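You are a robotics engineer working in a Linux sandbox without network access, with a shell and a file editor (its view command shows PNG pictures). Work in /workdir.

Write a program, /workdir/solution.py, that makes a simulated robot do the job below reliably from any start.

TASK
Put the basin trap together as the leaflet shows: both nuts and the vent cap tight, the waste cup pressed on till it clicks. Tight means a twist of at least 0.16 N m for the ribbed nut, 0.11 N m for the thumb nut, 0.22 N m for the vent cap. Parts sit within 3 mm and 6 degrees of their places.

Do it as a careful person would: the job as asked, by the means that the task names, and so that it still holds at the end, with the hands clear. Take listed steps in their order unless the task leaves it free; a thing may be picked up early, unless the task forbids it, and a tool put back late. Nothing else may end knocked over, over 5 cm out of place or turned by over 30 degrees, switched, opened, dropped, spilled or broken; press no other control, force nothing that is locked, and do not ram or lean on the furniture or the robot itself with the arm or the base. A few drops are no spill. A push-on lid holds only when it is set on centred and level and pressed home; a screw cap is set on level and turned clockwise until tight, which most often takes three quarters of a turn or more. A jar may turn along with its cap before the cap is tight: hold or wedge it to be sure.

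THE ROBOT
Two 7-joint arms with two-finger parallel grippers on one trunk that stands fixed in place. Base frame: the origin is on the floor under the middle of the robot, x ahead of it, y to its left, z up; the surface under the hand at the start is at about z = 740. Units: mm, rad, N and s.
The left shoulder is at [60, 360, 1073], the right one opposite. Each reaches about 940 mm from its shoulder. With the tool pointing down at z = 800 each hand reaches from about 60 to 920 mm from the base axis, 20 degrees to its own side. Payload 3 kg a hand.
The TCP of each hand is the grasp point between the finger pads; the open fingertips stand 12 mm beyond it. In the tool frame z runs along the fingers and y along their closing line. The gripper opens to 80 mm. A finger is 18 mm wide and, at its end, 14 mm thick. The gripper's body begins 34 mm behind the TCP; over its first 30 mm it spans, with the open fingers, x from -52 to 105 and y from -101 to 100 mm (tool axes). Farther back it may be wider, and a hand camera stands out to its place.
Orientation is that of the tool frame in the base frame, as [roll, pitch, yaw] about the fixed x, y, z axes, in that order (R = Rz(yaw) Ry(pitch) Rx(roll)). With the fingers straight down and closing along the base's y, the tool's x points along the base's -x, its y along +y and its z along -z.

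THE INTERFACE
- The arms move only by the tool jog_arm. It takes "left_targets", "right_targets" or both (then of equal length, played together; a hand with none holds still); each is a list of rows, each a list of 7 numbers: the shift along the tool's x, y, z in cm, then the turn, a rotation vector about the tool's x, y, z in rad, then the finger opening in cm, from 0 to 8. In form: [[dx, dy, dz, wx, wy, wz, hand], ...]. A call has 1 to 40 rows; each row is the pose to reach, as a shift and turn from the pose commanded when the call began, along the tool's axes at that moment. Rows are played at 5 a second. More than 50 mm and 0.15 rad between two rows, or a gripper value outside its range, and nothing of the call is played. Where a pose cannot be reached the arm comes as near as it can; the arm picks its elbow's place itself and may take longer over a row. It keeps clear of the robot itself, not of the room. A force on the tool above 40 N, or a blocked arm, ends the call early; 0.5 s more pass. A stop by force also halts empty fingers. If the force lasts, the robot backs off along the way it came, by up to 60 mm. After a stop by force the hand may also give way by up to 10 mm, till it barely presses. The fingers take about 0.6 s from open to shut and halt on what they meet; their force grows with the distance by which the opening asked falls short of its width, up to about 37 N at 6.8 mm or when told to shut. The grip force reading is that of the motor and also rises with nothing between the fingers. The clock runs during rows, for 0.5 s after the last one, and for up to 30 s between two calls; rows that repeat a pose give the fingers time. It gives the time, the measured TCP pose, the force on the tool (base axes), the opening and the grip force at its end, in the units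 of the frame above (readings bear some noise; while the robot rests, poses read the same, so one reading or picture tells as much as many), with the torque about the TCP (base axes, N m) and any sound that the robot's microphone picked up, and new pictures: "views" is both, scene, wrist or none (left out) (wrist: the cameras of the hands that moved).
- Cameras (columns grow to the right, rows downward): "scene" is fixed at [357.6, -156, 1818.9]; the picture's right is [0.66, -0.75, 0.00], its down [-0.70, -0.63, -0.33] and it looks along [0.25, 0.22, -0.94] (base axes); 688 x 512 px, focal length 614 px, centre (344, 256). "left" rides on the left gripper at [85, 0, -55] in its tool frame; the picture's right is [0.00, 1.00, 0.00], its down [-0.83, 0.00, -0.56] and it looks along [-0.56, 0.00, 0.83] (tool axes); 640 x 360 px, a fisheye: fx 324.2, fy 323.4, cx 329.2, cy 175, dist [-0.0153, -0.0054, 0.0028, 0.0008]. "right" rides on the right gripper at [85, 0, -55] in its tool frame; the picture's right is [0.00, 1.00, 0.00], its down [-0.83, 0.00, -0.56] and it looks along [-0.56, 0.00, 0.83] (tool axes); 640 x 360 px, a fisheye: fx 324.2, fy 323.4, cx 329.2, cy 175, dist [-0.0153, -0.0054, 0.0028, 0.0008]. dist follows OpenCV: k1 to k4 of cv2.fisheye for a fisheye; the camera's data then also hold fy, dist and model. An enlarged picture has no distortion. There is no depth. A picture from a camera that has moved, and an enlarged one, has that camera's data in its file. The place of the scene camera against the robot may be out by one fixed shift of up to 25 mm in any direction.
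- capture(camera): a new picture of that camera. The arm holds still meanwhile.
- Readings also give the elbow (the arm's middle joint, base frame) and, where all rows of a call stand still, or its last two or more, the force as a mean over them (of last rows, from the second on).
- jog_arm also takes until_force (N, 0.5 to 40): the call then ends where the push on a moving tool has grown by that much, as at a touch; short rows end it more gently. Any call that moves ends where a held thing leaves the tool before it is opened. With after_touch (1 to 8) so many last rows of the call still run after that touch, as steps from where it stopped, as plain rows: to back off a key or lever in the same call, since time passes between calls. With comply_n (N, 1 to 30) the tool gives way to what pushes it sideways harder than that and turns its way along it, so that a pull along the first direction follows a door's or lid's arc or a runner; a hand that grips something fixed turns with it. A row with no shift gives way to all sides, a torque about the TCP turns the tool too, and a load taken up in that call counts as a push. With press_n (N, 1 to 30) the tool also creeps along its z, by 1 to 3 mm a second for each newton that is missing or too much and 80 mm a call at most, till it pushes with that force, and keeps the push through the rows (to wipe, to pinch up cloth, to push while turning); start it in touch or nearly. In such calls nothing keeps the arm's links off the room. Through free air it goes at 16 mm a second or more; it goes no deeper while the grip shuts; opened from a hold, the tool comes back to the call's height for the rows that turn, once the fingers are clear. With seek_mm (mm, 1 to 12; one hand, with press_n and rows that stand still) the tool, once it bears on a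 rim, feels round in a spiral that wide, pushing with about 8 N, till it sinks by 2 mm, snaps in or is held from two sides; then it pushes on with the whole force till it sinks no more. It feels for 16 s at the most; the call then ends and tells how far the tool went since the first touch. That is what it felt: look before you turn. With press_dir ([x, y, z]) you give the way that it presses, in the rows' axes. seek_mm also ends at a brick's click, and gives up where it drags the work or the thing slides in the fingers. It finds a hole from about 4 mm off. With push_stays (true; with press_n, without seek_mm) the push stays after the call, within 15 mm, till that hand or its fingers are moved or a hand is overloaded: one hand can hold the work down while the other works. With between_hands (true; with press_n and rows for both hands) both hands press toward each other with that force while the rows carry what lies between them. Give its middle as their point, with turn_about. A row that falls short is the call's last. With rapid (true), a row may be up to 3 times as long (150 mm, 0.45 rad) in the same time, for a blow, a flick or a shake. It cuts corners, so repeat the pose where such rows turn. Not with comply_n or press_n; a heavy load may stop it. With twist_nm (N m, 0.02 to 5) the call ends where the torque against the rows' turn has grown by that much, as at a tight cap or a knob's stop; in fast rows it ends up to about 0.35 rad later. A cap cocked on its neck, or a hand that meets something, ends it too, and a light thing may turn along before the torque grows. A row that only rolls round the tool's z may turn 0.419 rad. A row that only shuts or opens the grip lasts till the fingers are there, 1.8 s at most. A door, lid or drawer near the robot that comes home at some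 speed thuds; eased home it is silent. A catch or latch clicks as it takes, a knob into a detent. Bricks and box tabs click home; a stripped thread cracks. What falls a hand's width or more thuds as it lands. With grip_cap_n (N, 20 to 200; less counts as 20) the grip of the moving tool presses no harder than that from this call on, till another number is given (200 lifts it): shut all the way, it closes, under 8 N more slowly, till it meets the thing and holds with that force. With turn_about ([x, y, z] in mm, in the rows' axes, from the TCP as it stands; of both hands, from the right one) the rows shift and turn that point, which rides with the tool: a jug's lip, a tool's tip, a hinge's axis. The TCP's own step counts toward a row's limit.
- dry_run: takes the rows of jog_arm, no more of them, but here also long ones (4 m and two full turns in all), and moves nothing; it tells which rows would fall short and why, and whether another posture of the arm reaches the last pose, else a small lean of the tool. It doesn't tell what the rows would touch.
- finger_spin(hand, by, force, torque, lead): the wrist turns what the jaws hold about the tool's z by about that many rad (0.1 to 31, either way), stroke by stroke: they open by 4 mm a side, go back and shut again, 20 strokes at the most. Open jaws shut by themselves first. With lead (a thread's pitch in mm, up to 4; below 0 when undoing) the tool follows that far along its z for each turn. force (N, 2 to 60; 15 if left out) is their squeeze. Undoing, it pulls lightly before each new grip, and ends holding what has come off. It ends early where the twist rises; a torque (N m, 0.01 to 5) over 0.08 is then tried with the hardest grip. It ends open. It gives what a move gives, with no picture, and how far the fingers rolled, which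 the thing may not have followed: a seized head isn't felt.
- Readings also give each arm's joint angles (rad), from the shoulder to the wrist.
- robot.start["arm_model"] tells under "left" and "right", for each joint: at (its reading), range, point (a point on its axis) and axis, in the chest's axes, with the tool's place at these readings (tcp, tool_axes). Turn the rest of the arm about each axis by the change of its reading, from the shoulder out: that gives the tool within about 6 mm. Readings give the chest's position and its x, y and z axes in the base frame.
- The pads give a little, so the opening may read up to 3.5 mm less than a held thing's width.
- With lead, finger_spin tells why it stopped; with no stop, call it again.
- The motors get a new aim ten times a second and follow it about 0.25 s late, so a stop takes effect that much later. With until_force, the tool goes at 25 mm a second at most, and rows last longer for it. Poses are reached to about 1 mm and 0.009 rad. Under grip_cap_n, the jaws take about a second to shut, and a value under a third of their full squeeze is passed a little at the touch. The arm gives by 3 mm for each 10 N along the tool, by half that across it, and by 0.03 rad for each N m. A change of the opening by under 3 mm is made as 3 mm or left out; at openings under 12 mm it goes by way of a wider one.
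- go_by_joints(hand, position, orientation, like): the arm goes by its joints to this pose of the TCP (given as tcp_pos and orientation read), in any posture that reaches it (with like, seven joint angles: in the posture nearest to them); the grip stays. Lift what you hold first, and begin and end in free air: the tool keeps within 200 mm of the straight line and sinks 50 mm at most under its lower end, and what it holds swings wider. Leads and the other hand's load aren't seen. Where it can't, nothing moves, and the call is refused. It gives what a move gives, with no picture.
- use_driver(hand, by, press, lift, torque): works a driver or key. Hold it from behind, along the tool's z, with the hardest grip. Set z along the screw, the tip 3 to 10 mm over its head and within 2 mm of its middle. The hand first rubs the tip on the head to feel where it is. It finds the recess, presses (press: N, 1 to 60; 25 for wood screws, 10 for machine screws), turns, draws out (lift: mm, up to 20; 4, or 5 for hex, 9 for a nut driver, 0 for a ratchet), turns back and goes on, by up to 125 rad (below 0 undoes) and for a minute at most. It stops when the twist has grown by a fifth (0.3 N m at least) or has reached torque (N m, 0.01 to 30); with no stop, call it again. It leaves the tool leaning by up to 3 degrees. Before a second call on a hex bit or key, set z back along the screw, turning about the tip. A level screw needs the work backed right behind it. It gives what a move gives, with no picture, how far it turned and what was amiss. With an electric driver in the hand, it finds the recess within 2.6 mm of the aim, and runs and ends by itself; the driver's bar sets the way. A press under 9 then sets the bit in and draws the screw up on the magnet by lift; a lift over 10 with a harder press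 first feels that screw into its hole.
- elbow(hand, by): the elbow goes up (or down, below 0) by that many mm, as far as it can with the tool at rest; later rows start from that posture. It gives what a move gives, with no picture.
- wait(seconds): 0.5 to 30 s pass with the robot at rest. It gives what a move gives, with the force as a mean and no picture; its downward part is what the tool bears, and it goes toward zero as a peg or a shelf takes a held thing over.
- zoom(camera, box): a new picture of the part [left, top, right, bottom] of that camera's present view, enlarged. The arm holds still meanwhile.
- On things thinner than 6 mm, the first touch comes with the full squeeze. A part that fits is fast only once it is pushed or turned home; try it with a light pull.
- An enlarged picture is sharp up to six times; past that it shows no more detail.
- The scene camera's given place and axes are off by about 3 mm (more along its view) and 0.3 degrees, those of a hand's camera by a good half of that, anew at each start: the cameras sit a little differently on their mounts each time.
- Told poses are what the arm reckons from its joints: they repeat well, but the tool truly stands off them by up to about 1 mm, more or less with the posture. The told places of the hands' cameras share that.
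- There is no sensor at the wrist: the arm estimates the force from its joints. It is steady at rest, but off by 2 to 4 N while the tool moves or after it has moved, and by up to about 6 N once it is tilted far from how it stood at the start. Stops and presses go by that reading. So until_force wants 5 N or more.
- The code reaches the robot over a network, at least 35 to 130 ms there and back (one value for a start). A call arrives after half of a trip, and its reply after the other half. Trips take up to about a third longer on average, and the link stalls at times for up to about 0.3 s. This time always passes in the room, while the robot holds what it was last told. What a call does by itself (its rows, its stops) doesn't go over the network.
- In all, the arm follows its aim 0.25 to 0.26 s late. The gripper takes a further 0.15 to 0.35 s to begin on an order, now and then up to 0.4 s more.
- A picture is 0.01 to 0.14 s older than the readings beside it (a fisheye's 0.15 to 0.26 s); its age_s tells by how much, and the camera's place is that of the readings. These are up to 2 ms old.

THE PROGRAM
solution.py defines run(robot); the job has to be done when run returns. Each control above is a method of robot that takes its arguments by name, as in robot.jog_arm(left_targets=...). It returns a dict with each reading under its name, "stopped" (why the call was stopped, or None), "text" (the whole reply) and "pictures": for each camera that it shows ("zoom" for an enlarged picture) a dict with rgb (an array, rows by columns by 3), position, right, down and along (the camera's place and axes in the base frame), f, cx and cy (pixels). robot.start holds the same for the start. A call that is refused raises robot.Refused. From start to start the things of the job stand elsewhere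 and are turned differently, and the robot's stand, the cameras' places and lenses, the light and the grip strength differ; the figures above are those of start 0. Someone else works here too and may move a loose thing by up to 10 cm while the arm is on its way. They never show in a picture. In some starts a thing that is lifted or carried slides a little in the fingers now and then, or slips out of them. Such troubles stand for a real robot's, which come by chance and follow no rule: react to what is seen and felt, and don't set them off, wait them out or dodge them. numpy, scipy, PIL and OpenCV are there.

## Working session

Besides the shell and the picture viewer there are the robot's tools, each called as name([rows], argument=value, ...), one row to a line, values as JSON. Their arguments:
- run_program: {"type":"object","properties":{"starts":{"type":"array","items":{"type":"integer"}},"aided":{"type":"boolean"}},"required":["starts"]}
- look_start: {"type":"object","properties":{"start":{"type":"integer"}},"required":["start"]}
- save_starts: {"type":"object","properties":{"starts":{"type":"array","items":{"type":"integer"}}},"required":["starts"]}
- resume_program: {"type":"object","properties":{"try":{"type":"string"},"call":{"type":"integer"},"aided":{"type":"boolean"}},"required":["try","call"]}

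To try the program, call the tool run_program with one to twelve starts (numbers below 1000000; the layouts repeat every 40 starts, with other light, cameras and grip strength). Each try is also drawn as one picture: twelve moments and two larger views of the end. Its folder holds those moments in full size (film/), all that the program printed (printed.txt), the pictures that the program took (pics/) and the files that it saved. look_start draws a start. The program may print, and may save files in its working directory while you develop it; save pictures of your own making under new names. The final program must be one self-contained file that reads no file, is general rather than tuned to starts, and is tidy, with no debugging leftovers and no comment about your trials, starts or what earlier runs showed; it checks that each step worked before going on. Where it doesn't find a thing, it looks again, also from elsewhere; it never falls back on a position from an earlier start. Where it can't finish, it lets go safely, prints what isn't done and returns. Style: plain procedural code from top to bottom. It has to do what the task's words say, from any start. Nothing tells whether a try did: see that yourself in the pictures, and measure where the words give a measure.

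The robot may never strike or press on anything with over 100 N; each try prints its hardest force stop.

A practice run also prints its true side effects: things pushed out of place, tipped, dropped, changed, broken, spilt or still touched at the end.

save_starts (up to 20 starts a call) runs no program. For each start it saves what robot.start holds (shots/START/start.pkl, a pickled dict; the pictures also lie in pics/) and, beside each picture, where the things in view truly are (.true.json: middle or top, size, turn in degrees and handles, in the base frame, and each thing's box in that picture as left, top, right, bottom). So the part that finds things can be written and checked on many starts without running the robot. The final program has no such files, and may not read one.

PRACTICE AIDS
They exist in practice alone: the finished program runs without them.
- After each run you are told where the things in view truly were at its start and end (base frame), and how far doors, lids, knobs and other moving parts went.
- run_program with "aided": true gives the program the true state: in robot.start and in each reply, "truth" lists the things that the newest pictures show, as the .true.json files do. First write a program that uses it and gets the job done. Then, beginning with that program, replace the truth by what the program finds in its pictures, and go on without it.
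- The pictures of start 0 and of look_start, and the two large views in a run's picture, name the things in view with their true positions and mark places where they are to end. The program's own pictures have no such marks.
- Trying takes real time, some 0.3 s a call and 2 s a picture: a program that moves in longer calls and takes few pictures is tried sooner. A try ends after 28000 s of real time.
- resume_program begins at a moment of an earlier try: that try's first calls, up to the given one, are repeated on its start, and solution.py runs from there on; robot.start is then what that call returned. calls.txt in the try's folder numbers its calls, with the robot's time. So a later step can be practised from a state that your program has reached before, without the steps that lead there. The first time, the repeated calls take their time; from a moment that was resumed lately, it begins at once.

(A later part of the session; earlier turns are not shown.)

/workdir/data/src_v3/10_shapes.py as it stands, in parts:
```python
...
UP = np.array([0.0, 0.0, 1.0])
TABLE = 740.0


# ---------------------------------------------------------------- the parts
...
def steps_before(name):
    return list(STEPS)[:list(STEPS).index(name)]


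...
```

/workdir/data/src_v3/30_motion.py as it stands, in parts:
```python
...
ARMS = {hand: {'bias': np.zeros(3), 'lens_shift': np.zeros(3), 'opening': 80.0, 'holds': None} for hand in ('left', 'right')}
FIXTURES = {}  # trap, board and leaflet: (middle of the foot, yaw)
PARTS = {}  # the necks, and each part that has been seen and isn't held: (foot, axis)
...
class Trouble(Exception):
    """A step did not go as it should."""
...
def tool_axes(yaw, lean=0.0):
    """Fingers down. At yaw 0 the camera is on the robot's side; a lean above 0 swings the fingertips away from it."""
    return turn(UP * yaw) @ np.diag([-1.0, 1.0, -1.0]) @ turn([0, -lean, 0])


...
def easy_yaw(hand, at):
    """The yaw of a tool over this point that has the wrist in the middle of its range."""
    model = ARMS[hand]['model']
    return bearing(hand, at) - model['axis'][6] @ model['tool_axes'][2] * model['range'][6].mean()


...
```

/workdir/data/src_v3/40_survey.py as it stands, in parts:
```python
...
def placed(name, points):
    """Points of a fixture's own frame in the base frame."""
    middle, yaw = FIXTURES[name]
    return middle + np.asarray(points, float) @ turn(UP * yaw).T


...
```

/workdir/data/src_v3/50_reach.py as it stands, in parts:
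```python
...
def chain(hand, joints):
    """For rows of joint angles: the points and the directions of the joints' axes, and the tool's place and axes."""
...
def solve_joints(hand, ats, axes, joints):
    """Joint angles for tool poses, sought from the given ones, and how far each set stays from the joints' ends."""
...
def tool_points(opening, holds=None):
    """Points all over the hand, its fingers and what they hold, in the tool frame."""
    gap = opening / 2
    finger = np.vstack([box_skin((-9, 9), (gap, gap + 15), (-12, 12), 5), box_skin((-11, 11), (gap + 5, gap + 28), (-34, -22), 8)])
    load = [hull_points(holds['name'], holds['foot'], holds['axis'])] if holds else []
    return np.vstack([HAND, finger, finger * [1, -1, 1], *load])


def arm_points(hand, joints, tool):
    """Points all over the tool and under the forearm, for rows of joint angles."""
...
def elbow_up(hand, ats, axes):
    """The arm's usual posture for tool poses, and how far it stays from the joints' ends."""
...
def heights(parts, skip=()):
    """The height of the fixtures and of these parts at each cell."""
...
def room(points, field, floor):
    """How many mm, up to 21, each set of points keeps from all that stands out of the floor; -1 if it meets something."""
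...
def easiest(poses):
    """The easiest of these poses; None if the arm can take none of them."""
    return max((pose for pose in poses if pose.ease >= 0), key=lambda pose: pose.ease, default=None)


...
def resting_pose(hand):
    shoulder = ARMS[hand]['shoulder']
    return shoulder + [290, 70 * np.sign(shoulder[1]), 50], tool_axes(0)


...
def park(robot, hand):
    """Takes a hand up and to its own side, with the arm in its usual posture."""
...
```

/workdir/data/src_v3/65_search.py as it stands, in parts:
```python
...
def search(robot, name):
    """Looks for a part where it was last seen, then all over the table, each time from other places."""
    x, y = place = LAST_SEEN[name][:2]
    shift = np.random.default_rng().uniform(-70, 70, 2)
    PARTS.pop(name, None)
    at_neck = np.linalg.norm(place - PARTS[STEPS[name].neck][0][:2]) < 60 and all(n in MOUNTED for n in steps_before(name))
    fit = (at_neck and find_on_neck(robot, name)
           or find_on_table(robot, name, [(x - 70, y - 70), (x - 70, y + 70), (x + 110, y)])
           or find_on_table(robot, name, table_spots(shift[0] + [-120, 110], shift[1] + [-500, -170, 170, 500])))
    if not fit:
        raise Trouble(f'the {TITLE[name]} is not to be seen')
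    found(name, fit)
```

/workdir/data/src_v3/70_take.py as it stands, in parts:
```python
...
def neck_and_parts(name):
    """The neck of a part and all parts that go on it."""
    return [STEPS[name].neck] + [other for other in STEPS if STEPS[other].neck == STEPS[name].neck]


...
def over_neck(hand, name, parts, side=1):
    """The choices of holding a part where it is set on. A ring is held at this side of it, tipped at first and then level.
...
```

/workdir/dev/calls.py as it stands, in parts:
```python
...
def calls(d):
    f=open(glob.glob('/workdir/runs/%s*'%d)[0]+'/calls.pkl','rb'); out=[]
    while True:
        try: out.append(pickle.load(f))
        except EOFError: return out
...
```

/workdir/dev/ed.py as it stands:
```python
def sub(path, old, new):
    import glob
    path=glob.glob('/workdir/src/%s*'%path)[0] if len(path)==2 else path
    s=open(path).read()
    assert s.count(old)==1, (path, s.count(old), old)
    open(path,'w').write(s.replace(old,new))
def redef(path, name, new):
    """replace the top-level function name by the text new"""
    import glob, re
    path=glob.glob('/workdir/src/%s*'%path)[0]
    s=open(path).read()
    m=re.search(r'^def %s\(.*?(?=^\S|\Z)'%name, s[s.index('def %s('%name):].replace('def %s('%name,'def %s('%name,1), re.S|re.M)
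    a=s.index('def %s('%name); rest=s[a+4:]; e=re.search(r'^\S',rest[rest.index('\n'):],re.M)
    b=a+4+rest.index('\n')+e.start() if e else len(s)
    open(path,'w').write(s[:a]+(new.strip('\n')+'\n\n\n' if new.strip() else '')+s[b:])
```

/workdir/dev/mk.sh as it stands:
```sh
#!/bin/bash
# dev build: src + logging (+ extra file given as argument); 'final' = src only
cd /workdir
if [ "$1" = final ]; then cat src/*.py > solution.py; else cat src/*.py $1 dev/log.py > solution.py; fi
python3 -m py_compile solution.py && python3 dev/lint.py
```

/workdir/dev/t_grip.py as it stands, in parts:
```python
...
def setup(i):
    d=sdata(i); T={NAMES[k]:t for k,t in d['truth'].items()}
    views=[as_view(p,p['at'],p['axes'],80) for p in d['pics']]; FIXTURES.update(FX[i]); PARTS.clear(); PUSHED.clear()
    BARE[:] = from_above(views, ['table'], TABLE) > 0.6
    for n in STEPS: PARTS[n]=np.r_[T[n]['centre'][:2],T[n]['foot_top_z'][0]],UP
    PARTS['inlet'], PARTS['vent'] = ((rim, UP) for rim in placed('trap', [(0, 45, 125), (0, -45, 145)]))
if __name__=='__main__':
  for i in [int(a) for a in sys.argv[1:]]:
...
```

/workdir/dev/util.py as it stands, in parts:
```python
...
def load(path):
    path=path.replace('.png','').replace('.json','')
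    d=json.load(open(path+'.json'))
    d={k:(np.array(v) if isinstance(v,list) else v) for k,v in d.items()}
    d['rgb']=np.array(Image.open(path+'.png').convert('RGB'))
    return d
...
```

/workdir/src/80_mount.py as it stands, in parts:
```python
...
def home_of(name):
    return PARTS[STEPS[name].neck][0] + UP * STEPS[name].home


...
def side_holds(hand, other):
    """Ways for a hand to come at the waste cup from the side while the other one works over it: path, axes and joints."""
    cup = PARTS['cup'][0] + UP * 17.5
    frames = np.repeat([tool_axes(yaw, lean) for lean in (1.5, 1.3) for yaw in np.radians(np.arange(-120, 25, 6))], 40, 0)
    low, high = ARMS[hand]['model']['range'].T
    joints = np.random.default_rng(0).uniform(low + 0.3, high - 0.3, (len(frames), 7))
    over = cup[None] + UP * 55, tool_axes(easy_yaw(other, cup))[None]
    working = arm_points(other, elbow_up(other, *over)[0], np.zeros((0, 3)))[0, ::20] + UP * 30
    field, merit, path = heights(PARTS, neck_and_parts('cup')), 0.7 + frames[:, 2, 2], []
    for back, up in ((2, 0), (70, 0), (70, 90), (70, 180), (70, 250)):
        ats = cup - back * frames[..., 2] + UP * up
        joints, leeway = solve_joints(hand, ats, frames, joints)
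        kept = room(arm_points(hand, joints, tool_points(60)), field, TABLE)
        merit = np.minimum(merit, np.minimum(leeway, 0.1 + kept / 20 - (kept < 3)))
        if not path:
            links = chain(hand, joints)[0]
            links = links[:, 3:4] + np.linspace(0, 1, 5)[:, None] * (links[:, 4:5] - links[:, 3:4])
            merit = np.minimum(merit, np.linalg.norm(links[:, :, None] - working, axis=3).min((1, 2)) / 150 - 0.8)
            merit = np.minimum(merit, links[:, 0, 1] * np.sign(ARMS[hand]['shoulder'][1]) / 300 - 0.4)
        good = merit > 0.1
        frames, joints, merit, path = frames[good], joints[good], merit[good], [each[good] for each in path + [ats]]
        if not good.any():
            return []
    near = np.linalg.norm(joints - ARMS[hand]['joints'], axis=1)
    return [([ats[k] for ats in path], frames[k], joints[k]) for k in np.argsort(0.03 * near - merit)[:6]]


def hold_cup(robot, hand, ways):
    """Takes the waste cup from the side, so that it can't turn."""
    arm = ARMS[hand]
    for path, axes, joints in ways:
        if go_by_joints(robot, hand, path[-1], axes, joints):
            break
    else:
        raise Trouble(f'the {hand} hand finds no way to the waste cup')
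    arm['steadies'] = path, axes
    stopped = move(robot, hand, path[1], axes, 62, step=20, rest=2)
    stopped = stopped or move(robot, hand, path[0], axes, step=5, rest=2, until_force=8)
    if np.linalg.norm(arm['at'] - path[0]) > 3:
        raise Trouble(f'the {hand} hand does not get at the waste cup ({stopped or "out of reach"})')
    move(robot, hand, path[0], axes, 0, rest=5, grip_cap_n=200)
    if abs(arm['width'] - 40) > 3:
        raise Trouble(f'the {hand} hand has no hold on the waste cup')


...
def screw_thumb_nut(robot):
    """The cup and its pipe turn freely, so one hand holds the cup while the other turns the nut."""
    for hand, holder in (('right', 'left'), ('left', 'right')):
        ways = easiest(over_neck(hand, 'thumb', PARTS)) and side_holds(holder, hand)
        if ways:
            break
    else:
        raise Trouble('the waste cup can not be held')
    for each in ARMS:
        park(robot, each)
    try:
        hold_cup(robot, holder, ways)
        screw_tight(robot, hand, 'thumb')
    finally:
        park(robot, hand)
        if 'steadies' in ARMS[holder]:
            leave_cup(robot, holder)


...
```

```bash
cd /workdir; cat > dev/t_hold.py <<'EOF'
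import sys; sys.path.insert(0,'dev')
from t_grip import *
setup(11)
print(ARMS['right']['model']['range'].T)
def scene(x,y):
    FIXTURES['trap']=np.array([x,y,740.]),0.; FIXTURES['board']=np.array([600,700,740.]),0.; FIXTURES['leaflet']=np.array([x+330,y+50,740.]),0.
    PARTS.clear(); PARTS['inlet'], PARTS['vent'] = ((rim, UP) for rim in placed('trap', [(0, 45, 125), (0, -45, 145)]))
    for cur in steps_before('cover'): PARTS[cur]=home_of(cur),UP
    for h in ARMS: ARMS[h]['joints']=elbow_up(h,*[q[None] for q in resting_pose(h)])[0][0]
def probe(hand,other,leans,yaws,n=40):
    cup = PARTS['cup'][0] + UP * 17.5
    ly=np.repeat([(l,y) for l in leans for y in yaws],n,0)
    frames = np.array([tool_axes(np.radians(y), l) for l,y in ly])
    low, high = ARMS[hand]['model']['range'].T
    joints = np.random.default_rng(0).uniform(low + 0.3, high - 0.3, (len(frames), 7))
    over = cup[None] + UP * 55, tool_axes(easy_yaw(other, cup))[None]
    working = arm_points(other, elbow_up(other, *over)[0], np.zeros((0, 3)))[0, ::20] + UP * 30
    field=heights(PARTS, neck_and_parts('cup')); cols=[]
    for back, up in ((2, 0), (70, 0), (70, 90), (70, 180), (70, 250)):
        ats = cup - back * frames[..., 2] + UP * up
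        joints, leeway = solve_joints(hand, ats, frames, joints)
        kept = room(arm_points(hand, joints, tool_points(60)), field, TABLE)
        if not cols:
            links = chain(hand, joints)[0]; j0=joints.copy()
            links = links[:, 3:4] + np.linspace(0, 1, 5)[:, None] * (links[:, 4:5] - links[:, 3:4])
            cols+=[np.linalg.norm(links[:, :, None] - working, axis=3).min((1, 2)) / 150 - 0.8, links[:, 0, 1] * np.sign(ARMS[hand]['shoulder'][1]) / 300 - 0.4]
        cols+=[leeway,0.1 + kept / 20 - (kept < 3)]
    cols=np.array(cols).T; m=cols.min(1)
    seen=set()
    for k in np.argsort(-m):
        if tuple(ly[k]) in seen: continue
        seen.add(tuple(ly[k])); print('   ',ly[k],'%.2f'%m[k],cols[k],j0[k])
        if len(seen)>5: break
if __name__=='__main__':
  for x,y in ((690,120),(690,170),(790,20),(790,70),(740,120)):
    scene(x,y); print(x,y); probe('right','left',(1.5,1.4,1.3,1.2,1.1),range(-40,50,5))
EOF
timeout 560 python3 dev/t_hold.py
```

```text
[[-2.86 -1.73 -2.86  0.1  -2.86 -0.58 -3.65]
 [ 2.86  1.73  2.86  3.04  2.86  3.12  2.08]]
690 120
    [1.1 5. ] 0.23 [0.26 0.61 0.23 0.55 0.29 1.15 0.38 1.15 0.45 1.15 0.5  1.15] [-0.07  1.5   1.38  1.52 -2.62  1.29  1.64]
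    [  1.2 -15. ] 0.22 [0.3  0.38 0.25 0.85 0.22 1.15 0.31 1.15 0.42 1.15 0.45 1.15] [ 0.15  1.48  1.33  1.33 -2.6   1.62  1.82]
    [ 1.1 -5. ] 0.20 [0.2  0.5  0.27 0.85 0.3  1.15 0.39 1.15 0.49 1.15 0.55 1.15] [ 0.03  1.46  1.35  1.44 -2.55  1.45  1.73]
    [  1.2 -20. ] 0.19 [0.32 0.32 0.19 0.85 0.23 1.15 0.31 1.15 0.34 1.15 0.36 1.15] [ 0.2   1.54  1.38  1.25 -2.64  1.71  1.81]
    [  1.3 -25. ] 0.16 [0.43 0.22 0.19 0.85 0.16 1.15 0.25 1.15 0.37 1.15 0.4  1.15] [ 0.32  1.47  1.24  1.13 -2.58  1.75  1.89]
    [  1.1 -20. ] 0.14 [0.14 0.29 0.19 0.85 0.14 1.15 0.24 1.15 0.37 1.15 0.48 1.15] [ 0.25  1.33  1.16  1.21 -2.27  1.57  1.89]
690 170
    [1.1 5. ] 0.23 [0.23 0.41 0.31 0.55 0.33 1.15 0.43 1.15 0.55 1.15 0.63 1.15] [ 0.13  1.41  1.26  1.3  -2.48  1.21  1.68]
    [ 1.1 -5. ] 0.19 [0.24 0.32 0.19 1.15 0.26 1.15 0.35 1.15 0.43 1.15 0.48 1.15] [ 0.2   1.54  1.4   1.21 -2.59  1.43  1.67]
    [ 1.2 -5. ] 0.15 [0.27 0.26 0.22 1.15 0.15 1.15 0.25 1.15 0.37 1.15 0.49 1.15] [ 0.29  1.31  1.06  1.2  -2.38  1.32  1.86]
    [  1.2 -15. ] 0.15 [0.3  0.15 0.22 0.85 0.16 1.15 0.26 1.15 0.38 1.15 0.5  1.15] [ 0.42  1.37  1.07  1.01 -2.34  1.47  1.85]
    [1.1 0. ] 0.13 [0.13 0.26 0.22 0.85 0.14 1.15 0.26 1.15 0.4  1.15 0.53 1.15] [ 0.34  1.15  0.84  1.22 -2.1   1.09  1.85]
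    [  1.2 -20. ] 0.11 [0.37 0.11 0.15 0.85 0.2  1.15 0.29 1.15 0.31 1.15 0.31 1.15] [ 0.44  1.58  1.38  0.89 -2.65  1.61  1.75]
790 20
    [1.1 5. ] 0.24 [0.24 0.7  0.38 0.55 0.29 1.15 0.41 1.15 0.55 1.15 0.67 1.15] [-0.14  1.27  1.11  1.39 -2.41  0.92  1.7 ]
    [  1.2 -20. ] 0.23 [0.32 0.52 0.27 0.85 0.23 1.15 0.33 1.15 0.44 1.15 0.5  1.15] [ 0.02  1.45  1.27  1.24 -2.57  1.47  1.79]
    [ 1.1 -5. ] 0.23 [0.23 0.68 0.31 1.15 0.34 1.15 0.44 1.15 0.56 1.15 0.62 1.15] [-0.14  1.42  1.28  1.37 -2.51  1.19  1.67]
    [  1.3 -25. ] 0.20 [0.44 0.44 0.22 1.15 0.2  1.15 0.29 1.15 0.37 1.15 0.39 1.15] [ 0.09  1.48  1.24  1.16 -2.64  1.57  1.84]
    [  1.1 -20. ] 0.19 [0.19 0.51 0.31 0.85 0.25 1.15 0.35 1.15 0.47 1.15 0.57 1.15] [ 0.03  1.41  1.24  1.21 -2.42  1.42  1.77]
    [  1.2 -15. ] 0.19 [0.35 0.6  0.19 0.85 0.23 1.15 0.3  1.15 0.37 1.15 0.41 1.15] [-0.06  1.51  1.35  1.31 -2.68  1.43  1.73]
790 70
    [  1.2 -15. ] 0.25 [0.34 0.38 0.27 0.85 0.25 1.15 0.35 1.15 0.47 1.15 0.54 1.15] [ 0.15  1.46  1.22  1.06 -2.53  1.35  1.75]
    [  1.1 -20. ] 0.22 [0.22 0.29 0.3  0.85 0.27 1.15 0.37 1.15 0.49 1.15 0.62 1.15] [ 0.25  1.43  1.15  0.92 -2.33  1.35  1.73]
    [ 1.2 -5. ] 0.22 [0.31 0.48 0.31 0.85 0.22 1.15 0.33 1.15 0.45 1.15 0.56 1.15] [ 0.07  1.36  1.12  1.18 -2.49  1.15  1.77]
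    [ 1.1 -5. ] 0.19 [0.28 0.52 0.19 0.85 0.27 1.15 0.36 1.15 0.44 1.15 0.5  1.15] [ 0.01  1.54  1.38  1.18 -2.59  1.22  1.58]
    [  1.1 -25. ] 0.19 [0.23 0.19 0.32 0.85 0.24 1.15 0.34 1.15 0.48 1.15 0.56 1.15] [ 0.38  1.41  1.    0.75 -2.16  1.36  1.75]
    [  1.3 -25. ] 0.18 [0.49 0.21 0.18 1.15 0.25 1.15 0.3  1.15 0.34 1.15 0.35 1.15] [ 0.33  1.55  1.25  0.81 -2.64  1.49  1.77]
740 120
    [  1.2 -15. ] 0.20 [0.35 0.3  0.2  0.85 0.27 1.15 0.34 1.15 0.39 1.15 0.41 1.15] [ 0.22  1.52  1.33  1.09 -2.62  1.48  1.74]
    [  1.1 -20. ] 0.20 [0.2  0.2  0.3  0.85 0.23 1.15 0.33 1.15 0.46 1.15 0.59 1.15] [ 0.35  1.4   1.12  0.93 -2.27  1.43  1.78]
    [ 1.1 -5. ] 0.20 [0.26 0.44 0.2  0.85 0.27 1.15 0.36 1.15 0.44 1.15 0.5  1.15] [ 0.09  1.53  1.39  1.22 -2.59  1.33  1.63]
    [ 1.2 -5. ] 0.17 [0.28 0.38 0.25 0.85 0.17 1.15 0.27 1.15 0.4  1.15 0.51 1.15] [ 0.18  1.32  1.07  1.22 -2.42  1.24  1.83]
    [  1.2 -20. ] 0.15 [0.37 0.23 0.15 0.85 0.2  1.15 0.27 1.15 0.31 1.15 0.32 1.15] [ 0.3   1.58  1.39  0.97 -2.67  1.55  1.73]
    [1.1 0. ] 0.15 [0.15 0.36 0.26 0.85 0.17 1.15 0.29 1.15 0.43 1.15 0.56 1.15] [ 0.22  1.17  0.87  1.22 -2.16  1.01  1.82]
```

```bash
cd /workdir; cat > dev/t_hold2.py <<'EOF'
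import sys; sys.path.insert(0,'dev')
from t_hold import *
for x,y in ((640,170),(690,120),(690,170),(740,70),(740,120),(740,170),(790,-30),(790,20),(790,70),(790,120)):
    scene(x,y); t=time.time(); print(x,y,[bool(easiest(over_neck(h,'thumb',PARTS))) for h in ARMS]); probe('right','left',(1.4,1.3),range(-42,13,3),200); print(time.time()-t)
EOF
timeout 560 python3 dev/t_hold2.py | cut -c1-170; grep -h -A3 "hold_cup" runs/042_start138/log.txt | head -8; python3 - <<'EOF'
import pickle,numpy as np
np.set_printoptions(suppress=True,precision=2,linewidth=200)
for f in ('042_start138','042_start98','032_start58'):
    fh=open('/workdir/runs/%s/calls.pkl'%f,'rb')
    while True:
        try: n,name,who,k,r=pickle.load(fh)
        except Exception: break
        if 'hold_cup' in who: print(f,n,name,np.array(r['right_tcp_pos']),np.array(r['right_orientation']),np.array(r['right_joint angles']),r['right_elbow'],r['right_width'])
EOF
```

```text
[[-2.86 -1.73 -2.86  0.1  -2.86 -0.58 -3.65]
 [ 2.86  1.73  2.86  3.04  2.86  3.12  2.08]]
640 170 [True, False]
    [ 1.3 -9. ] 0.18 [0.42 0.31 0.18 1.15 0.18 1.15 0.28 1.15 0.34 1.15 0.37 1.15] [ 0.22  1.47  1.29  1.38 -2.68  1.64  1.86]
    [  1.3 -18. ] 0.17 [0.43 0.19 0.2  1.15 0.17 1.15 0.27 1.15 0.35 1.15 0.36 1.15] [ 0.35  1.49  1.28  1.21 -2.63  1.76  1.88]
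    [  1.3 -21. ] 0.16 [0.46 0.16 0.17 1.15 0.2  1.15 0.23 1.15 0.26 1.15 0.27 1.15] [ 0.38  1.55  1.35  1.14 -2.7   1.81  1.85]
    [ 1.3 -6. ] 0.16 [0.42 0.35 0.16 1.15 0.19 1.15 0.26 1.15 0.32 1.15 0.36 1.15] [ 0.18  1.47  1.29  1.42 -2.71  1.6   1.85]
    [1.3 3. ] 0.15 [0.39 0.42 0.19 0.4  0.15 1.15 0.25 1.15 0.37 1.15 0.46 1.15] [ 0.12  1.37  1.22  1.51 -2.67  1.42  1.88]
    [ 1.3 -3. ] 0.15 [0.41 0.38 0.15 0.85 0.19 1.15 0.26 1.15 0.33 1.15 0.38 1.15] [ 0.15  1.46  1.29  1.46 -2.72  1.55  1.84]
27.63756537437439
690 120 [True, False]
    [  1.3 -18. ] 0.17 [0.42 0.33 0.21 0.85 0.17 1.15 0.27 1.15 0.36 1.15 0.38 1.15] [ 0.21  1.47  1.27  1.29 -2.64  1.68  1.87]
    [ 1.3 -9. ] 0.15 [0.39 0.43 0.19 0.85 0.15 1.15 0.25 1.15 0.36 1.15 0.46 1.15] [ 0.11  1.4   1.22  1.42 -2.63  1.53  1.89]
    [ 1.3 -6. ] 0.15 [0.41 0.48 0.15 0.85 0.19 1.15 0.27 1.15 0.34 1.15 0.39 1.15] [ 0.06  1.45  1.28  1.46 -2.72  1.51  1.84]
    [  1.3 -30. ] 0.14 [0.49 0.16 0.14 1.15 0.17 1.15 0.2  1.15 0.22 1.15 0.22 1.15] [ 0.38  1.59  1.38  1.   -2.72  1.83  1.83]
    [  1.4 -21. ] 0.13 [0.53 0.26 0.16 0.85 0.13 1.15 0.22 1.15 0.33 1.15 0.36 1.15] [ 0.28  1.45  1.19  1.22 -2.65  1.73  1.92]
    [  1.3 -24. ] 0.12 [0.41 0.23 0.16 0.85 0.12 1.15 0.22 1.15 0.33 1.15 0.44 1.15] [ 0.32  1.42  1.18  1.15 -2.5   1.72  1.92]
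24.65911030769348
690 170 [True, False]
    [1.3 3. ] 0.18 [0.41 0.38 0.19 0.55 0.18 1.15 0.28 1.15 0.4  1.15 0.48 1.15] [ 0.16  1.4   1.18  1.32 -2.67  1.28  1.84]
    [1.3 0. ] 0.18 [0.41 0.34 0.22 0.55 0.18 1.15 0.28 1.15 0.39 1.15 0.48 1.15] [ 0.2   1.4   1.18  1.29 -2.64  1.33  1.84]
    [ 1.3 -9. ] 0.16 [0.42 0.23 0.21 1.15 0.16 1.15 0.25 1.15 0.37 1.15 0.47 1.15] [ 0.31  1.41  1.15  1.16 -2.56  1.46  1.87]
    [ 1.3 -6. ] 0.14 [0.45 0.3  0.14 1.15 0.18 1.15 0.25 1.15 0.31 1.15 0.35 1.15] [ 0.23  1.5   1.28  1.22 -2.72  1.46  1.8 ]
    [ 1.4 -9. ] 0.14 [0.54 0.23 0.18 1.15 0.14 1.15 0.24 1.15 0.34 1.15 0.37 1.15] [ 0.32  1.44  1.15  1.16 -2.68  1.51  1.89]
    [  1.3 -15. ] 0.13 [0.42 0.14 0.19 1.15 0.13 1.15 0.22 1.15 0.34 1.15 0.45 1.15] [ 0.43  1.39  1.06  1.02 -2.44  1.51  1.89]
24.420130014419556
740 70 [True, False]
    [  1.3 -15. ] 0.18 [0.42 0.48 0.21 0.85 0.18 1.15 0.27 1.15 0.38 1.15 0.42 1.15] [ 0.06  1.44  1.24  1.35 -2.66  1.54  1.86]
    [  1.4 -33. ] 0.16 [0.58 0.18 0.18 1.15 0.16 1.15 0.24 1.15 0.36 1.15 0.36 1.15] [ 0.37  1.5   1.15  0.93 -2.59  1.75  1.9 ]
    [  1.3 -18. ] 0.15 [0.41 0.43 0.2  0.85 0.15 1.15 0.25 1.15 0.36 1.15 0.45 1.15] [ 0.1   1.42  1.22  1.3  -2.61  1.57  1.88]
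    [  1.3 -24. ] 0.15 [0.42 0.35 0.19 0.85 0.15 1.15 0.25 1.15 0.36 1.15 0.45 1.15] [ 0.19  1.44  1.21  1.19 -2.57  1.65  1.89]
    [  1.3 -36. ] 0.15 [0.5  0.15 0.17 1.15 0.2  1.15 0.3  1.15 0.31 1.15 0.29 1.15] [ 0.39  1.56  1.29  0.84 -2.62  1.77  1.84]
    [  1.3 -30. ] 0.14 [0.44 0.25 0.18 1.15 0.14 1.15 0.24 1.15 0.35 1.15 0.46 1.15] [ 0.29  1.44  1.16  1.04 -2.49  1.69  1.9 ]
26.83704900741577
740 120 [True, False]
    [  1.3 -15. ] 0.21 [0.45 0.29 0.21 0.85 0.22 1.15 0.31 1.15 0.36 1.15 0.39 1.15] [ 0.24  1.49  1.24  1.09 -2.65  1.49  1.81]
    [  1.3 -18. ] 0.20 [0.45 0.24 0.24 0.85 0.2  1.15 0.3  1.15 0.39 1.15 0.41 1.15] [ 0.3   1.49  1.21  1.02 -2.61  1.52  1.82]
    [  1.3 -21. ] 0.18 [0.45 0.18 0.24 0.85 0.18 1.15 0.27 1.15 0.39 1.15 0.49 1.15] [ 0.37  1.46  1.14  0.93 -2.52  1.52  1.84]
    [ 1.3 -6. ] 0.17 [0.41 0.39 0.23 0.85 0.17 1.15 0.27 1.15 0.38 1.15 0.49 1.15] [ 0.16  1.4   1.15  1.23 -2.61  1.33  1.85]
    [  1.4 -21. ] 0.17 [0.59 0.18 0.17 0.85 0.19 1.15 0.25 1.15 0.29 1.15 0.31 1.15] [ 0.37  1.52  1.19  0.93 -2.69  1.57  1.84]
    [1.3 0. ] 0.17 [0.4  0.45 0.22 0.55 0.17 1.15 0.27 1.15 0.39 1.15 0.49 1.15] [ 0.1   1.37  1.14  1.29 -2.64  1.22  1.85]
24.814942359924316
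740 170 [True, False]
    [1.3 0. ] 0.22 [0.45 0.26 0.22 0.55 0.22 1.15 0.32 1.15 0.42 1.15 0.48 1.15] [ 0.28  1.46  1.16  1.02 -2.64  1.18  1.77]
    [ 1.3 -6. ] 0.18 [0.46 0.18 0.25 1.15 0.21 1.15 0.31 1.15 0.43 1.15 0.49 1.15] [ 0.37  1.48  1.14  0.91 -2.59  1.26  1.78]
    [1.4 0. ] 0.14 [0.54 0.25 0.15 0.55 0.14 1.15 0.24 1.15 0.35 1.15 0.41 1.15] [ 0.3   1.45  1.09  1.02 -2.71  1.2   1.86]
    [ 1.3 -3. ] 0.14 [0.42 0.2  0.24 0.85 0.14 1.15 0.25 1.15 0.37 1.15 0.48 1.15] [ 0.37  1.39  0.99  0.96 -2.47  1.17  1.83]
    [ 1.4 -3. ] 0.14 [0.54 0.21 0.19 0.85 0.14 1.15 0.23 1.15 0.35 1.15 0.43 1.15] [ 0.35  1.45  1.07  0.97 -2.67  1.24  1.86]
    [ 1.4 -6. ] 0.14 [0.55 0.17 0.21 1.15 0.14 1.15 0.23 1.15 0.34 1.15 0.45 1.15] [ 0.4   1.46  1.05  0.91 -2.63  1.27  1.86]
25.145909547805786
790 -30 [True, False]
    [  1.3 -36. ] 0.19 [0.39 0.47 0.2  1.15 0.19 1.15 0.28 1.15 0.31 1.15 0.33 1.15] [ 0.06  1.52  1.31  1.17 -2.66  1.76  1.86]
    [  1.3 -15. ] 0.17 [0.37 0.74 0.17 0.85 0.17 1.15 0.27 1.15 0.38 1.15 0.45 1.15] [-0.18  1.39  1.23  1.49 -2.69  1.43  1.86]
    [  1.4 -42. ] 0.16 [0.47 0.34 0.18 1.15 0.16 1.15 0.25 1.15 0.31 1.15 0.32 1.15] [ 0.2   1.51  1.2   0.98 -2.63  1.81  1.9 ]
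    [  1.3 -42. ] 0.15 [0.35 0.35 0.18 1.15 0.15 1.15 0.25 1.15 0.37 1.15 0.44 1.15] [ 0.19  1.47  1.2   1.   -2.51  1.77  1.9 ]
    [  1.3 -21. ] 0.15 [0.39 0.68 0.15 0.85 0.19 1.15 0.27 1.15 0.33 1.15 0.37 1.15] [-0.14  1.46  1.28  1.43 -2.71  1.55  1.84]
    [  1.4 -39. ] 0.14 [0.46 0.39 0.17 1.15 0.14 1.15 0.24 1.15 0.33 1.15 0.34 1.15] [ 0.15  1.49  1.2   1.08 -2.63  1.79  1.91]
21.807893991470337
790 20 [True, False]
    [  1.3 -18. ] 0.18 [0.43 0.54 0.18 1.15 0.21 1.15 0.29 1.15 0.35 1.15 0.39 1.15] [-0.    1.46  1.25  1.28 -2.69  1.48  1.82]
    [  1.4 -36. ] 0.17 [0.57 0.21 0.21 1.15 0.17 1.15 0.25 1.15 0.37 1.15 0.39 1.15] [ 0.34  1.51  1.11  0.81 -2.57  1.66  1.87]
    [  1.4 -33. ] 0.17 [0.56 0.28 0.2  1.15 0.17 1.15 0.26 1.15 0.34 1.15 0.35 1.15] [ 0.26  1.5   1.16  0.94 -2.63  1.66  1.87]
    [  1.3 -36. ] 0.16 [0.45 0.22 0.21 1.15 0.16 1.15 0.25 1.15 0.38 1.15 0.51 1.15] [ 0.34  1.46  1.08  0.82 -2.42  1.62  1.87]
    [  1.3 -21. ] 0.16 [0.42 0.48 0.21 1.15 0.16 1.15 0.26 1.15 0.37 1.15 0.47 1.15] [ 0.06  1.42  1.19  1.23 -2.6   1.5   1.86]
    [  1.3 -30. ] 0.16 [0.45 0.35 0.21 1.15 0.16 1.15 0.26 1.15 0.37 1.15 0.48 1.15] [ 0.2   1.45  1.16  1.03 -2.53  1.6   1.87]
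21.48494839668274
790 70 [True, False]
    [  1.3 -21. ] 0.21 [0.46 0.28 0.24 0.85 0.21 1.15 0.3  1.15 0.42 1.15 0.45 1.15] [ 0.26  1.49  1.18  0.94 -2.58  1.44  1.81]
    [  1.3 -18. ] 0.20 [0.45 0.33 0.26 0.85 0.2  1.15 0.29 1.15 0.41 1.15 0.47 1.15] [ 0.21  1.46  1.16  1.01 -2.58  1.4   1.82]
    [  1.3 -24. ] 0.17 [0.49 0.24 0.17 0.85 0.23 1.15 0.28 1.15 0.32 1.15 0.33 1.15] [ 0.3   1.55  1.27  0.85 -2.67  1.49  1.77]
    [  1.4 -24. ] 0.17 [0.59 0.21 0.22 1.15 0.17 1.15 0.26 1.15 0.37 1.15 0.39 1.15] [ 0.34  1.51  1.11  0.83 -2.62  1.48  1.85]
    [  1.3 -12. ] 0.17 [0.43 0.4  0.24 0.85 0.17 1.15 0.27 1.15 0.38 1.15 0.49 1.15] [ 0.14  1.41  1.12  1.12 -2.58  1.31  1.84]
    [ 1.3 -6. ] 0.15 [0.45 0.5  0.15 0.85 0.18 1.15 0.27 1.15 0.36 1.15 0.42 1.15] [ 0.04  1.47  1.23  1.2  -2.72  1.24  1.78]
21.22263503074646
790 120 [True, False]
    [1.3 0. ] 0.22 [0.45 0.34 0.22 0.55 0.22 1.15 0.32 1.15 0.45 1.15 0.51 1.15] [ 0.2   1.46  1.13  0.99 -2.64  1.06  1.76]
    [ 1.3 -6. ] 0.20 [0.48 0.28 0.2  0.85 0.24 1.15 0.32 1.15 0.39 1.15 0.44 1.15] [ 0.26  1.51  1.19  0.9  -2.66  1.17  1.74]
    [ 1.3 -9. ] 0.17 [0.45 0.21 0.28 0.85 0.17 1.15 0.27 1.15 0.39 1.15 0.51 1.15] [ 0.36  1.44  1.    0.82 -2.47  1.16  1.79]
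    [  1.3 -12. ] 0.16 [0.47 0.16 0.25 0.85 0.19 1.15 0.28 1.15 0.4  1.15 0.52 1.15] [ 0.41  1.48  1.02  0.73 -2.46  1.19  1.77]
    [ 1.4 -9. ] 0.16 [0.58 0.23 0.16 0.85 0.18 1.15 0.26 1.15 0.33 1.15 0.37 1.15] [ 0.33  1.51  1.12  0.84 -2.71  1.22  1.82]
    [ 1.4 -3. ] 0.15 [0.54 0.3  0.15 0.85 0.15 1.15 0.25 1.15 0.35 1.15 0.41 1.15] [ 0.25  1.46  1.09  0.96 -2.72  1.14  1.85]
19.610195636749268
[315 t867] go_by_joints<hold_cup go_by_joints r [ 728.1  142.5 1186.4] w 58.9 F [-0.8  1.7 -0.8]  
[316 t871] hold_cup<screw_thumb_nut  r [727.9 142.2 936.2] w 61.9 F [-0.4 -0.7 -2.2]  
[317 t874] hold_cup<screw_thumb_nut  r [787.9 116.4 918. ] w 61.9 F [-0.2 -0.6 -1.4] {'until_force': 8} 
[318 t876] hold_cup<screw_thumb_nut  r [787.9 116.1 917.6] w 40.0 F [ 0.4 -0.4 -1.9]  
[320 t884] screw_tight<screw_thumb_nut  l [789.4 115.4 984.7] w 39.8 F [-0.9  1.3  0.2] {'until_force': 6} 
[321 t886] screw_tight<screw_thumb_nut  l [789.1 115.1 976.5] w 39.8 F [-0.3  0.5  1.6] {'until_force': 5} 
[322 t888] screw_tight<screw_thumb_nut  l [789.5 115.5 976.8] w 23.7 F [1.9 2.1 2. ]  
042_start138 315 go_by_joints [ 728.1  142.5 1186.4] [-3.14  1.3   2.72] [ 0.4   0.97  0.96  0.96 -2.05  1.54  1.63] [299.0, -184.9, 1210.9] 58.9
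042_start138 316 jog_arm [727.9 142.2 936.2] [-3.14  1.3   2.73] [ 0.41  1.22  0.82  1.08 -2.16  1.5   1.98] [326.0, -177.8, 1129.1] 61.9
042_start138 317 jog_arm [787.9 116.4 918. ] [-3.14  1.3   2.73] [ 0.44  1.36  0.78  0.81 -2.18  1.35  1.89] [326.3, -171.0, 1083.0] 61.9
042_start138 318 jog_arm [787.9 116.1 917.6] [-3.14  1.29  2.73] [ 0.43  1.35  0.78  0.82 -2.18  1.34  1.89] [328.0, -173.0, 1086.0] 40.0
042_start98 329 go_by_joints [ 729.4  145.1 1186.1] [3.14 1.3  2.72] [ 0.41  0.99  0.97  0.94 -2.07  1.54  1.62] [299.2, -181.9, 1207.0] 79.7
042_start98 330 jog_arm [729.7 143.5 936.7] [-3.13  1.3   2.73] [ 0.41  1.23  0.83  1.06 -2.17  1.5   1.96] [325.0, -176.8, 1124.8] 61.8
042_start98 331 jog_arm [790.  117.3 918.3] [3.14 1.3  2.72] [ 0.45  1.37  0.78  0.78 -2.19  1.34  1.88] [325.0, -169.0, 1079.1] 61.8
042_start98 332 jog_arm [790.2 117.1 918.3] [-3.13  1.29  2.73] [ 0.45  1.37  0.79  0.78 -2.19  1.34  1.87] [325.0, -169.0, 1079.1] 40.0
032_start58 335 go_by_joints [ 728.2  143.5 1186.7] [-3.13  1.3   2.73] [ 0.41  0.98  0.97  0.95 -2.05  1.54  1.62] [299.0, -184.0, 1210.0] 58.6
032_start58 336 jog_arm [730.2 142.8 936.1] [3.14 1.3  2.72] [ 0.41  1.23  0.83  1.06 -2.17  1.5   1.97] [326.1, -177.9, 1125.9] 61.6
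032_start58 337 jog_arm [789.3 116.8 917.7] [3.14 1.3  2.72] [ 0.44  1.37  0.79  0.79 -2.19  1.35  1.88] [325.0, -169.1, 1080.0] 61.6
032_start58 338 jog_arm [789.3 116.7 917.8] [3.14 1.3  2.72] [ 0.44  1.37  0.79  0.79 -2.19  1.35  1.88] [324.8, -169.9, 1080.0] 39.7
032_start58 361 go_by_joints [ 728.7  142.9 1186.3] [-3.13  1.3   2.73] [ 0.4   0.98  0.96  0.95 -2.06  1.54  1.62] [298.8, -183.9, 1210.1] 61.6
032_start58 362 jog_arm [728.  144.6 936.4] [3.14 1.3  2.72] [ 0.41  1.23  0.82  1.07 -2.15  1.5   1.97] [325.0, -177.1, 1126.9] 61.6
032_start58 363 jog_arm [788.5 117.3 918.4] [3.14 1.3  2.72] [ 0.45  1.36  0.78  0.79 -2.18  1.34  1.88] [325.0, -169.0, 1082.0] 61.6
032_start58 364 jog_arm [788.7 117.1 918.4] [-3.14  1.3   2.72] [ 0.45  1.36  0.77  0.79 -2.18  1.34  1.89] [325.2, -169.2, 1080.8] 39.4
032_start58 372 go_by_joints [ 728.5  142.8 1186.4] [-3.13  1.3   2.73] [ 0.41  0.98  0.95  0.95 -2.05  1.54  1.63] [298.0, -184.2, 1211.1] 61.6
032_start58 373 jog_arm [728.3 143.7 936.5] [-3.14  1.29  2.72] [ 0.42  1.22  0.82  1.06 -2.15  1.5   1.97] [325.2, -176.9, 1128.0] 61.6
032_start58 374 jog_arm [788.5 117.3 918. ] [-3.13  1.3   2.74] [ 0.44  1.35  0.77  0.8  -2.18  1.34  1.89] [326.0, -169.9, 1082.8] 61.6
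032_start58 375 jog_arm [789.  117.1 919. ] [3.11 1.3  2.69] [ 0.45  1.36  0.77  0.79 -2.17  1.34  1.89] [325.0, -169.0, 1081.2] 39.7
```

```bash
cd /workdir; python3 - <<'EOF'
import sys; sys.path.insert(0,'dev')
from ed import *
sub('10','''TABLE = 740.0
''','''TABLE = 740.0
CHANCE = np.random.default_rng(0)
''')
sub('65','np.random.default_rng().uniform(-70, 70, 2)','CHANCE.uniform(-70, 70, 2)')
sub('80','np.random.default_rng(0).uniform(low + 0.3','CHANCE.uniform(low + 0.3')
sub('80','''    """Ways for a hand to come at the waste cup from the side while the other one works over it: path, axes and joints."""''',
'''    """Ways for a hand to come at the waste cup from the side while the other one works over it: path, axes and joints.

    They are sought from postures picked at random, so another call may find more."""''')
sub('80','''def hold_cup(robot, hand, ways):''','''def share_out_hands():
    """The hand that is to turn the thumb nut, the one that is to hold the waste cup, and some ways for it to do so."""
    for hand, holder in (('right', 'left'), ('left', 'right')):
        ways = []
        for _ in range(10 if easiest(over_neck(hand, 'thumb', PARTS)) else 0):
            ways += side_holds(holder, hand)
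            if len(ways) > 3:
                break
        if ways:
            return hand, holder, ways
    raise Trouble('the waste cup can not be held')


def hold_cup(robot, hand, ways):''')
sub('80','''    for hand, holder in (('right', 'left'), ('left', 'right')):
        ways = easiest(over_neck(hand, 'thumb', PARTS)) and side_holds(holder, hand)
        if ways:
            break
    else:
        raise Trouble('the waste cup can not be held')
    for each in ARMS:
        park(robot, each)
''','''    hand, holder, ways = share_out_hands()
    for each in ARMS:
        park(robot, each)
''')
EOF
dev/mk.sh; cat > dev/t_hold3.py <<'EOF'
import sys; sys.path.insert(0,'dev')
from t_hold import *
for x,y in ((640,170),(690,120),(690,170),(740,70),(740,120),(740,170),(790,-30),(790,20),(790,70),(790,120),(790,170),(590,20)):
    scene(x,y); t=time.time()
    try: a,b,w=share_out_hands(); print(x,y,a,b,len(w),[round(float(np.degrees(np.arctan2(q[1][1,2],q[1][0,2])))) for q in w],'%.0fs'%(time.time()-t))
    except Trouble as e: print(x,y,e)
EOF
timeout 560 python3 dev/t_hold3.py; awk 'length>124 {print FILENAME": "FNR": "$0}' src/*.py
```

```text
unused: []
longest line 138
[[-2.86 -1.73 -2.86  0.1  -2.86 -0.58 -3.65]
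 [ 2.86  1.73  2.86  3.04  2.86  3.12  2.08]]
640 170 left right 5 [-24, 0, 0, -12, -24] 4s
690 120 left right 5 [6, 6, 6, -24, -12] 6s
690 170 left right 4 [6, -6, -18, -12] 2s
740 70 left right 5 [-24, -30, -18, -36, -36] 1s
740 120 left right 8 [-6, -24, -18, 0, -18, 6, -24, -12] 2s
740 170 left right 7 [6, 0, 6, 0, -6, -6, -6] 3s
790 -30 left right 4 [-6, -36, -12, -24] 4s
790 20 left right 4 [-18, -12, -6, -36] 1s
790 70 left right 4 [-24, -24, -12, -24] 1s
790 120 left right 4 [0, -12, -12, -12] 2s
790 170 the waste cup can not be held
590 20 right left 6 [-96, -90, -90, -120, -102, -102] 1s
src/10_shapes.py: 25:     'pipe': [(13.35, 0), (15, 0), (15.95, 1), (15.95, 56.1), (16, 56.1), (16, 62), (15.95, 62), (15.95, 84), (15, 85), (13.35, 85)],
src/20_fit.py: 134:             noise = random.normal(0, 1, (600, 5)) * np.minimum(blur * per_mm, span / 2) * random.choice([0.3, 0.7, 1.5], (600, 1))
src/30_motion.py: 3: ARMS = {hand: {'bias': np.zeros(3), 'lens_shift': np.zeros(3), 'opening': 80.0, 'holds': None} for hand in ('left', 'right')}
src/30_motion.py: 90:                  *map(float, Rotation.from_matrix(arm['axes'].T @ axes).as_rotvec()), arm['opening'] / 10] for at, axes in batch]
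src/30_motion.py: 141:     shank = np.vstack([box_corners((-11, 11), (gap + 5, gap + 17), [-10]), box_corners((-12, 12), (gap + 14, gap + 29), [-36])])
src/50_reach.py: 37: HAND = np.vstack([*[box_skin((-x, x), (-101, 101), (z, z), 11) for x, z in zip(np.linspace(21, 30, 6), np.linspace(-33, -100, 6))],
src/50_reach.py: 53:     finger = np.vstack([box_skin((-9, 9), (gap, gap + 15), (-12, 12), 5), box_skin((-11, 11), (gap + 5, gap + 28), (-34, -22), 8)])
src/50_reach.py: 150:     """Takes a hand to a pose in the posture nearest to these joint angles, if the robot finds a way. Tells whether it did."""
src/50_reach.py: 153:         note(robot.go_by_joints(hand=hand, position=position.tolist(), orientation=orientation.tolist(), like=joints.tolist()))
src/60_look.py: 42:     for spots in ([(x, y) for x in (550, 770) for y in (-170, 170)], [(x, y) for x in (430, 660, 900) for y in (-330, 0, 330)]):
src/70_take.py: 73:     merits -= 15 * (1 + frames[..., 2] @ axis) if name in RINGS else 4 * np.abs(frames[:, 2, 0]) + min(np.abs(shift).sum() / 2, 3)
src/70_take.py: 200:     free = (cv2.morphologyEx(BARE.astype(np.uint8), cv2.MORPH_CLOSE, np.ones((25, 25), np.uint8)) > 0) & (heights(PARTS, [name]) <= TABLE)
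src/70_take.py: 287:     return min((landing(hold_of(name, foot, axis, grip.at, grip.axes), lean)[1] for grip in choices for lean in LEANS[::3]), default=80)
src/70_take.py: 314:     gaps = {other: np.linalg.norm(PARTS[other][0] - foot) for other in STEPS if other in PARTS and other not in (name, *MOUNTED)}
src/80_mount.py: 16:     return np.hypot(*off[:2]) < (8 if name == 'gasket' else 4.5) and tilt < 0.3 and off[2] + RADIUS[name] * np.sin(tilt) < step.set_on + 3
```

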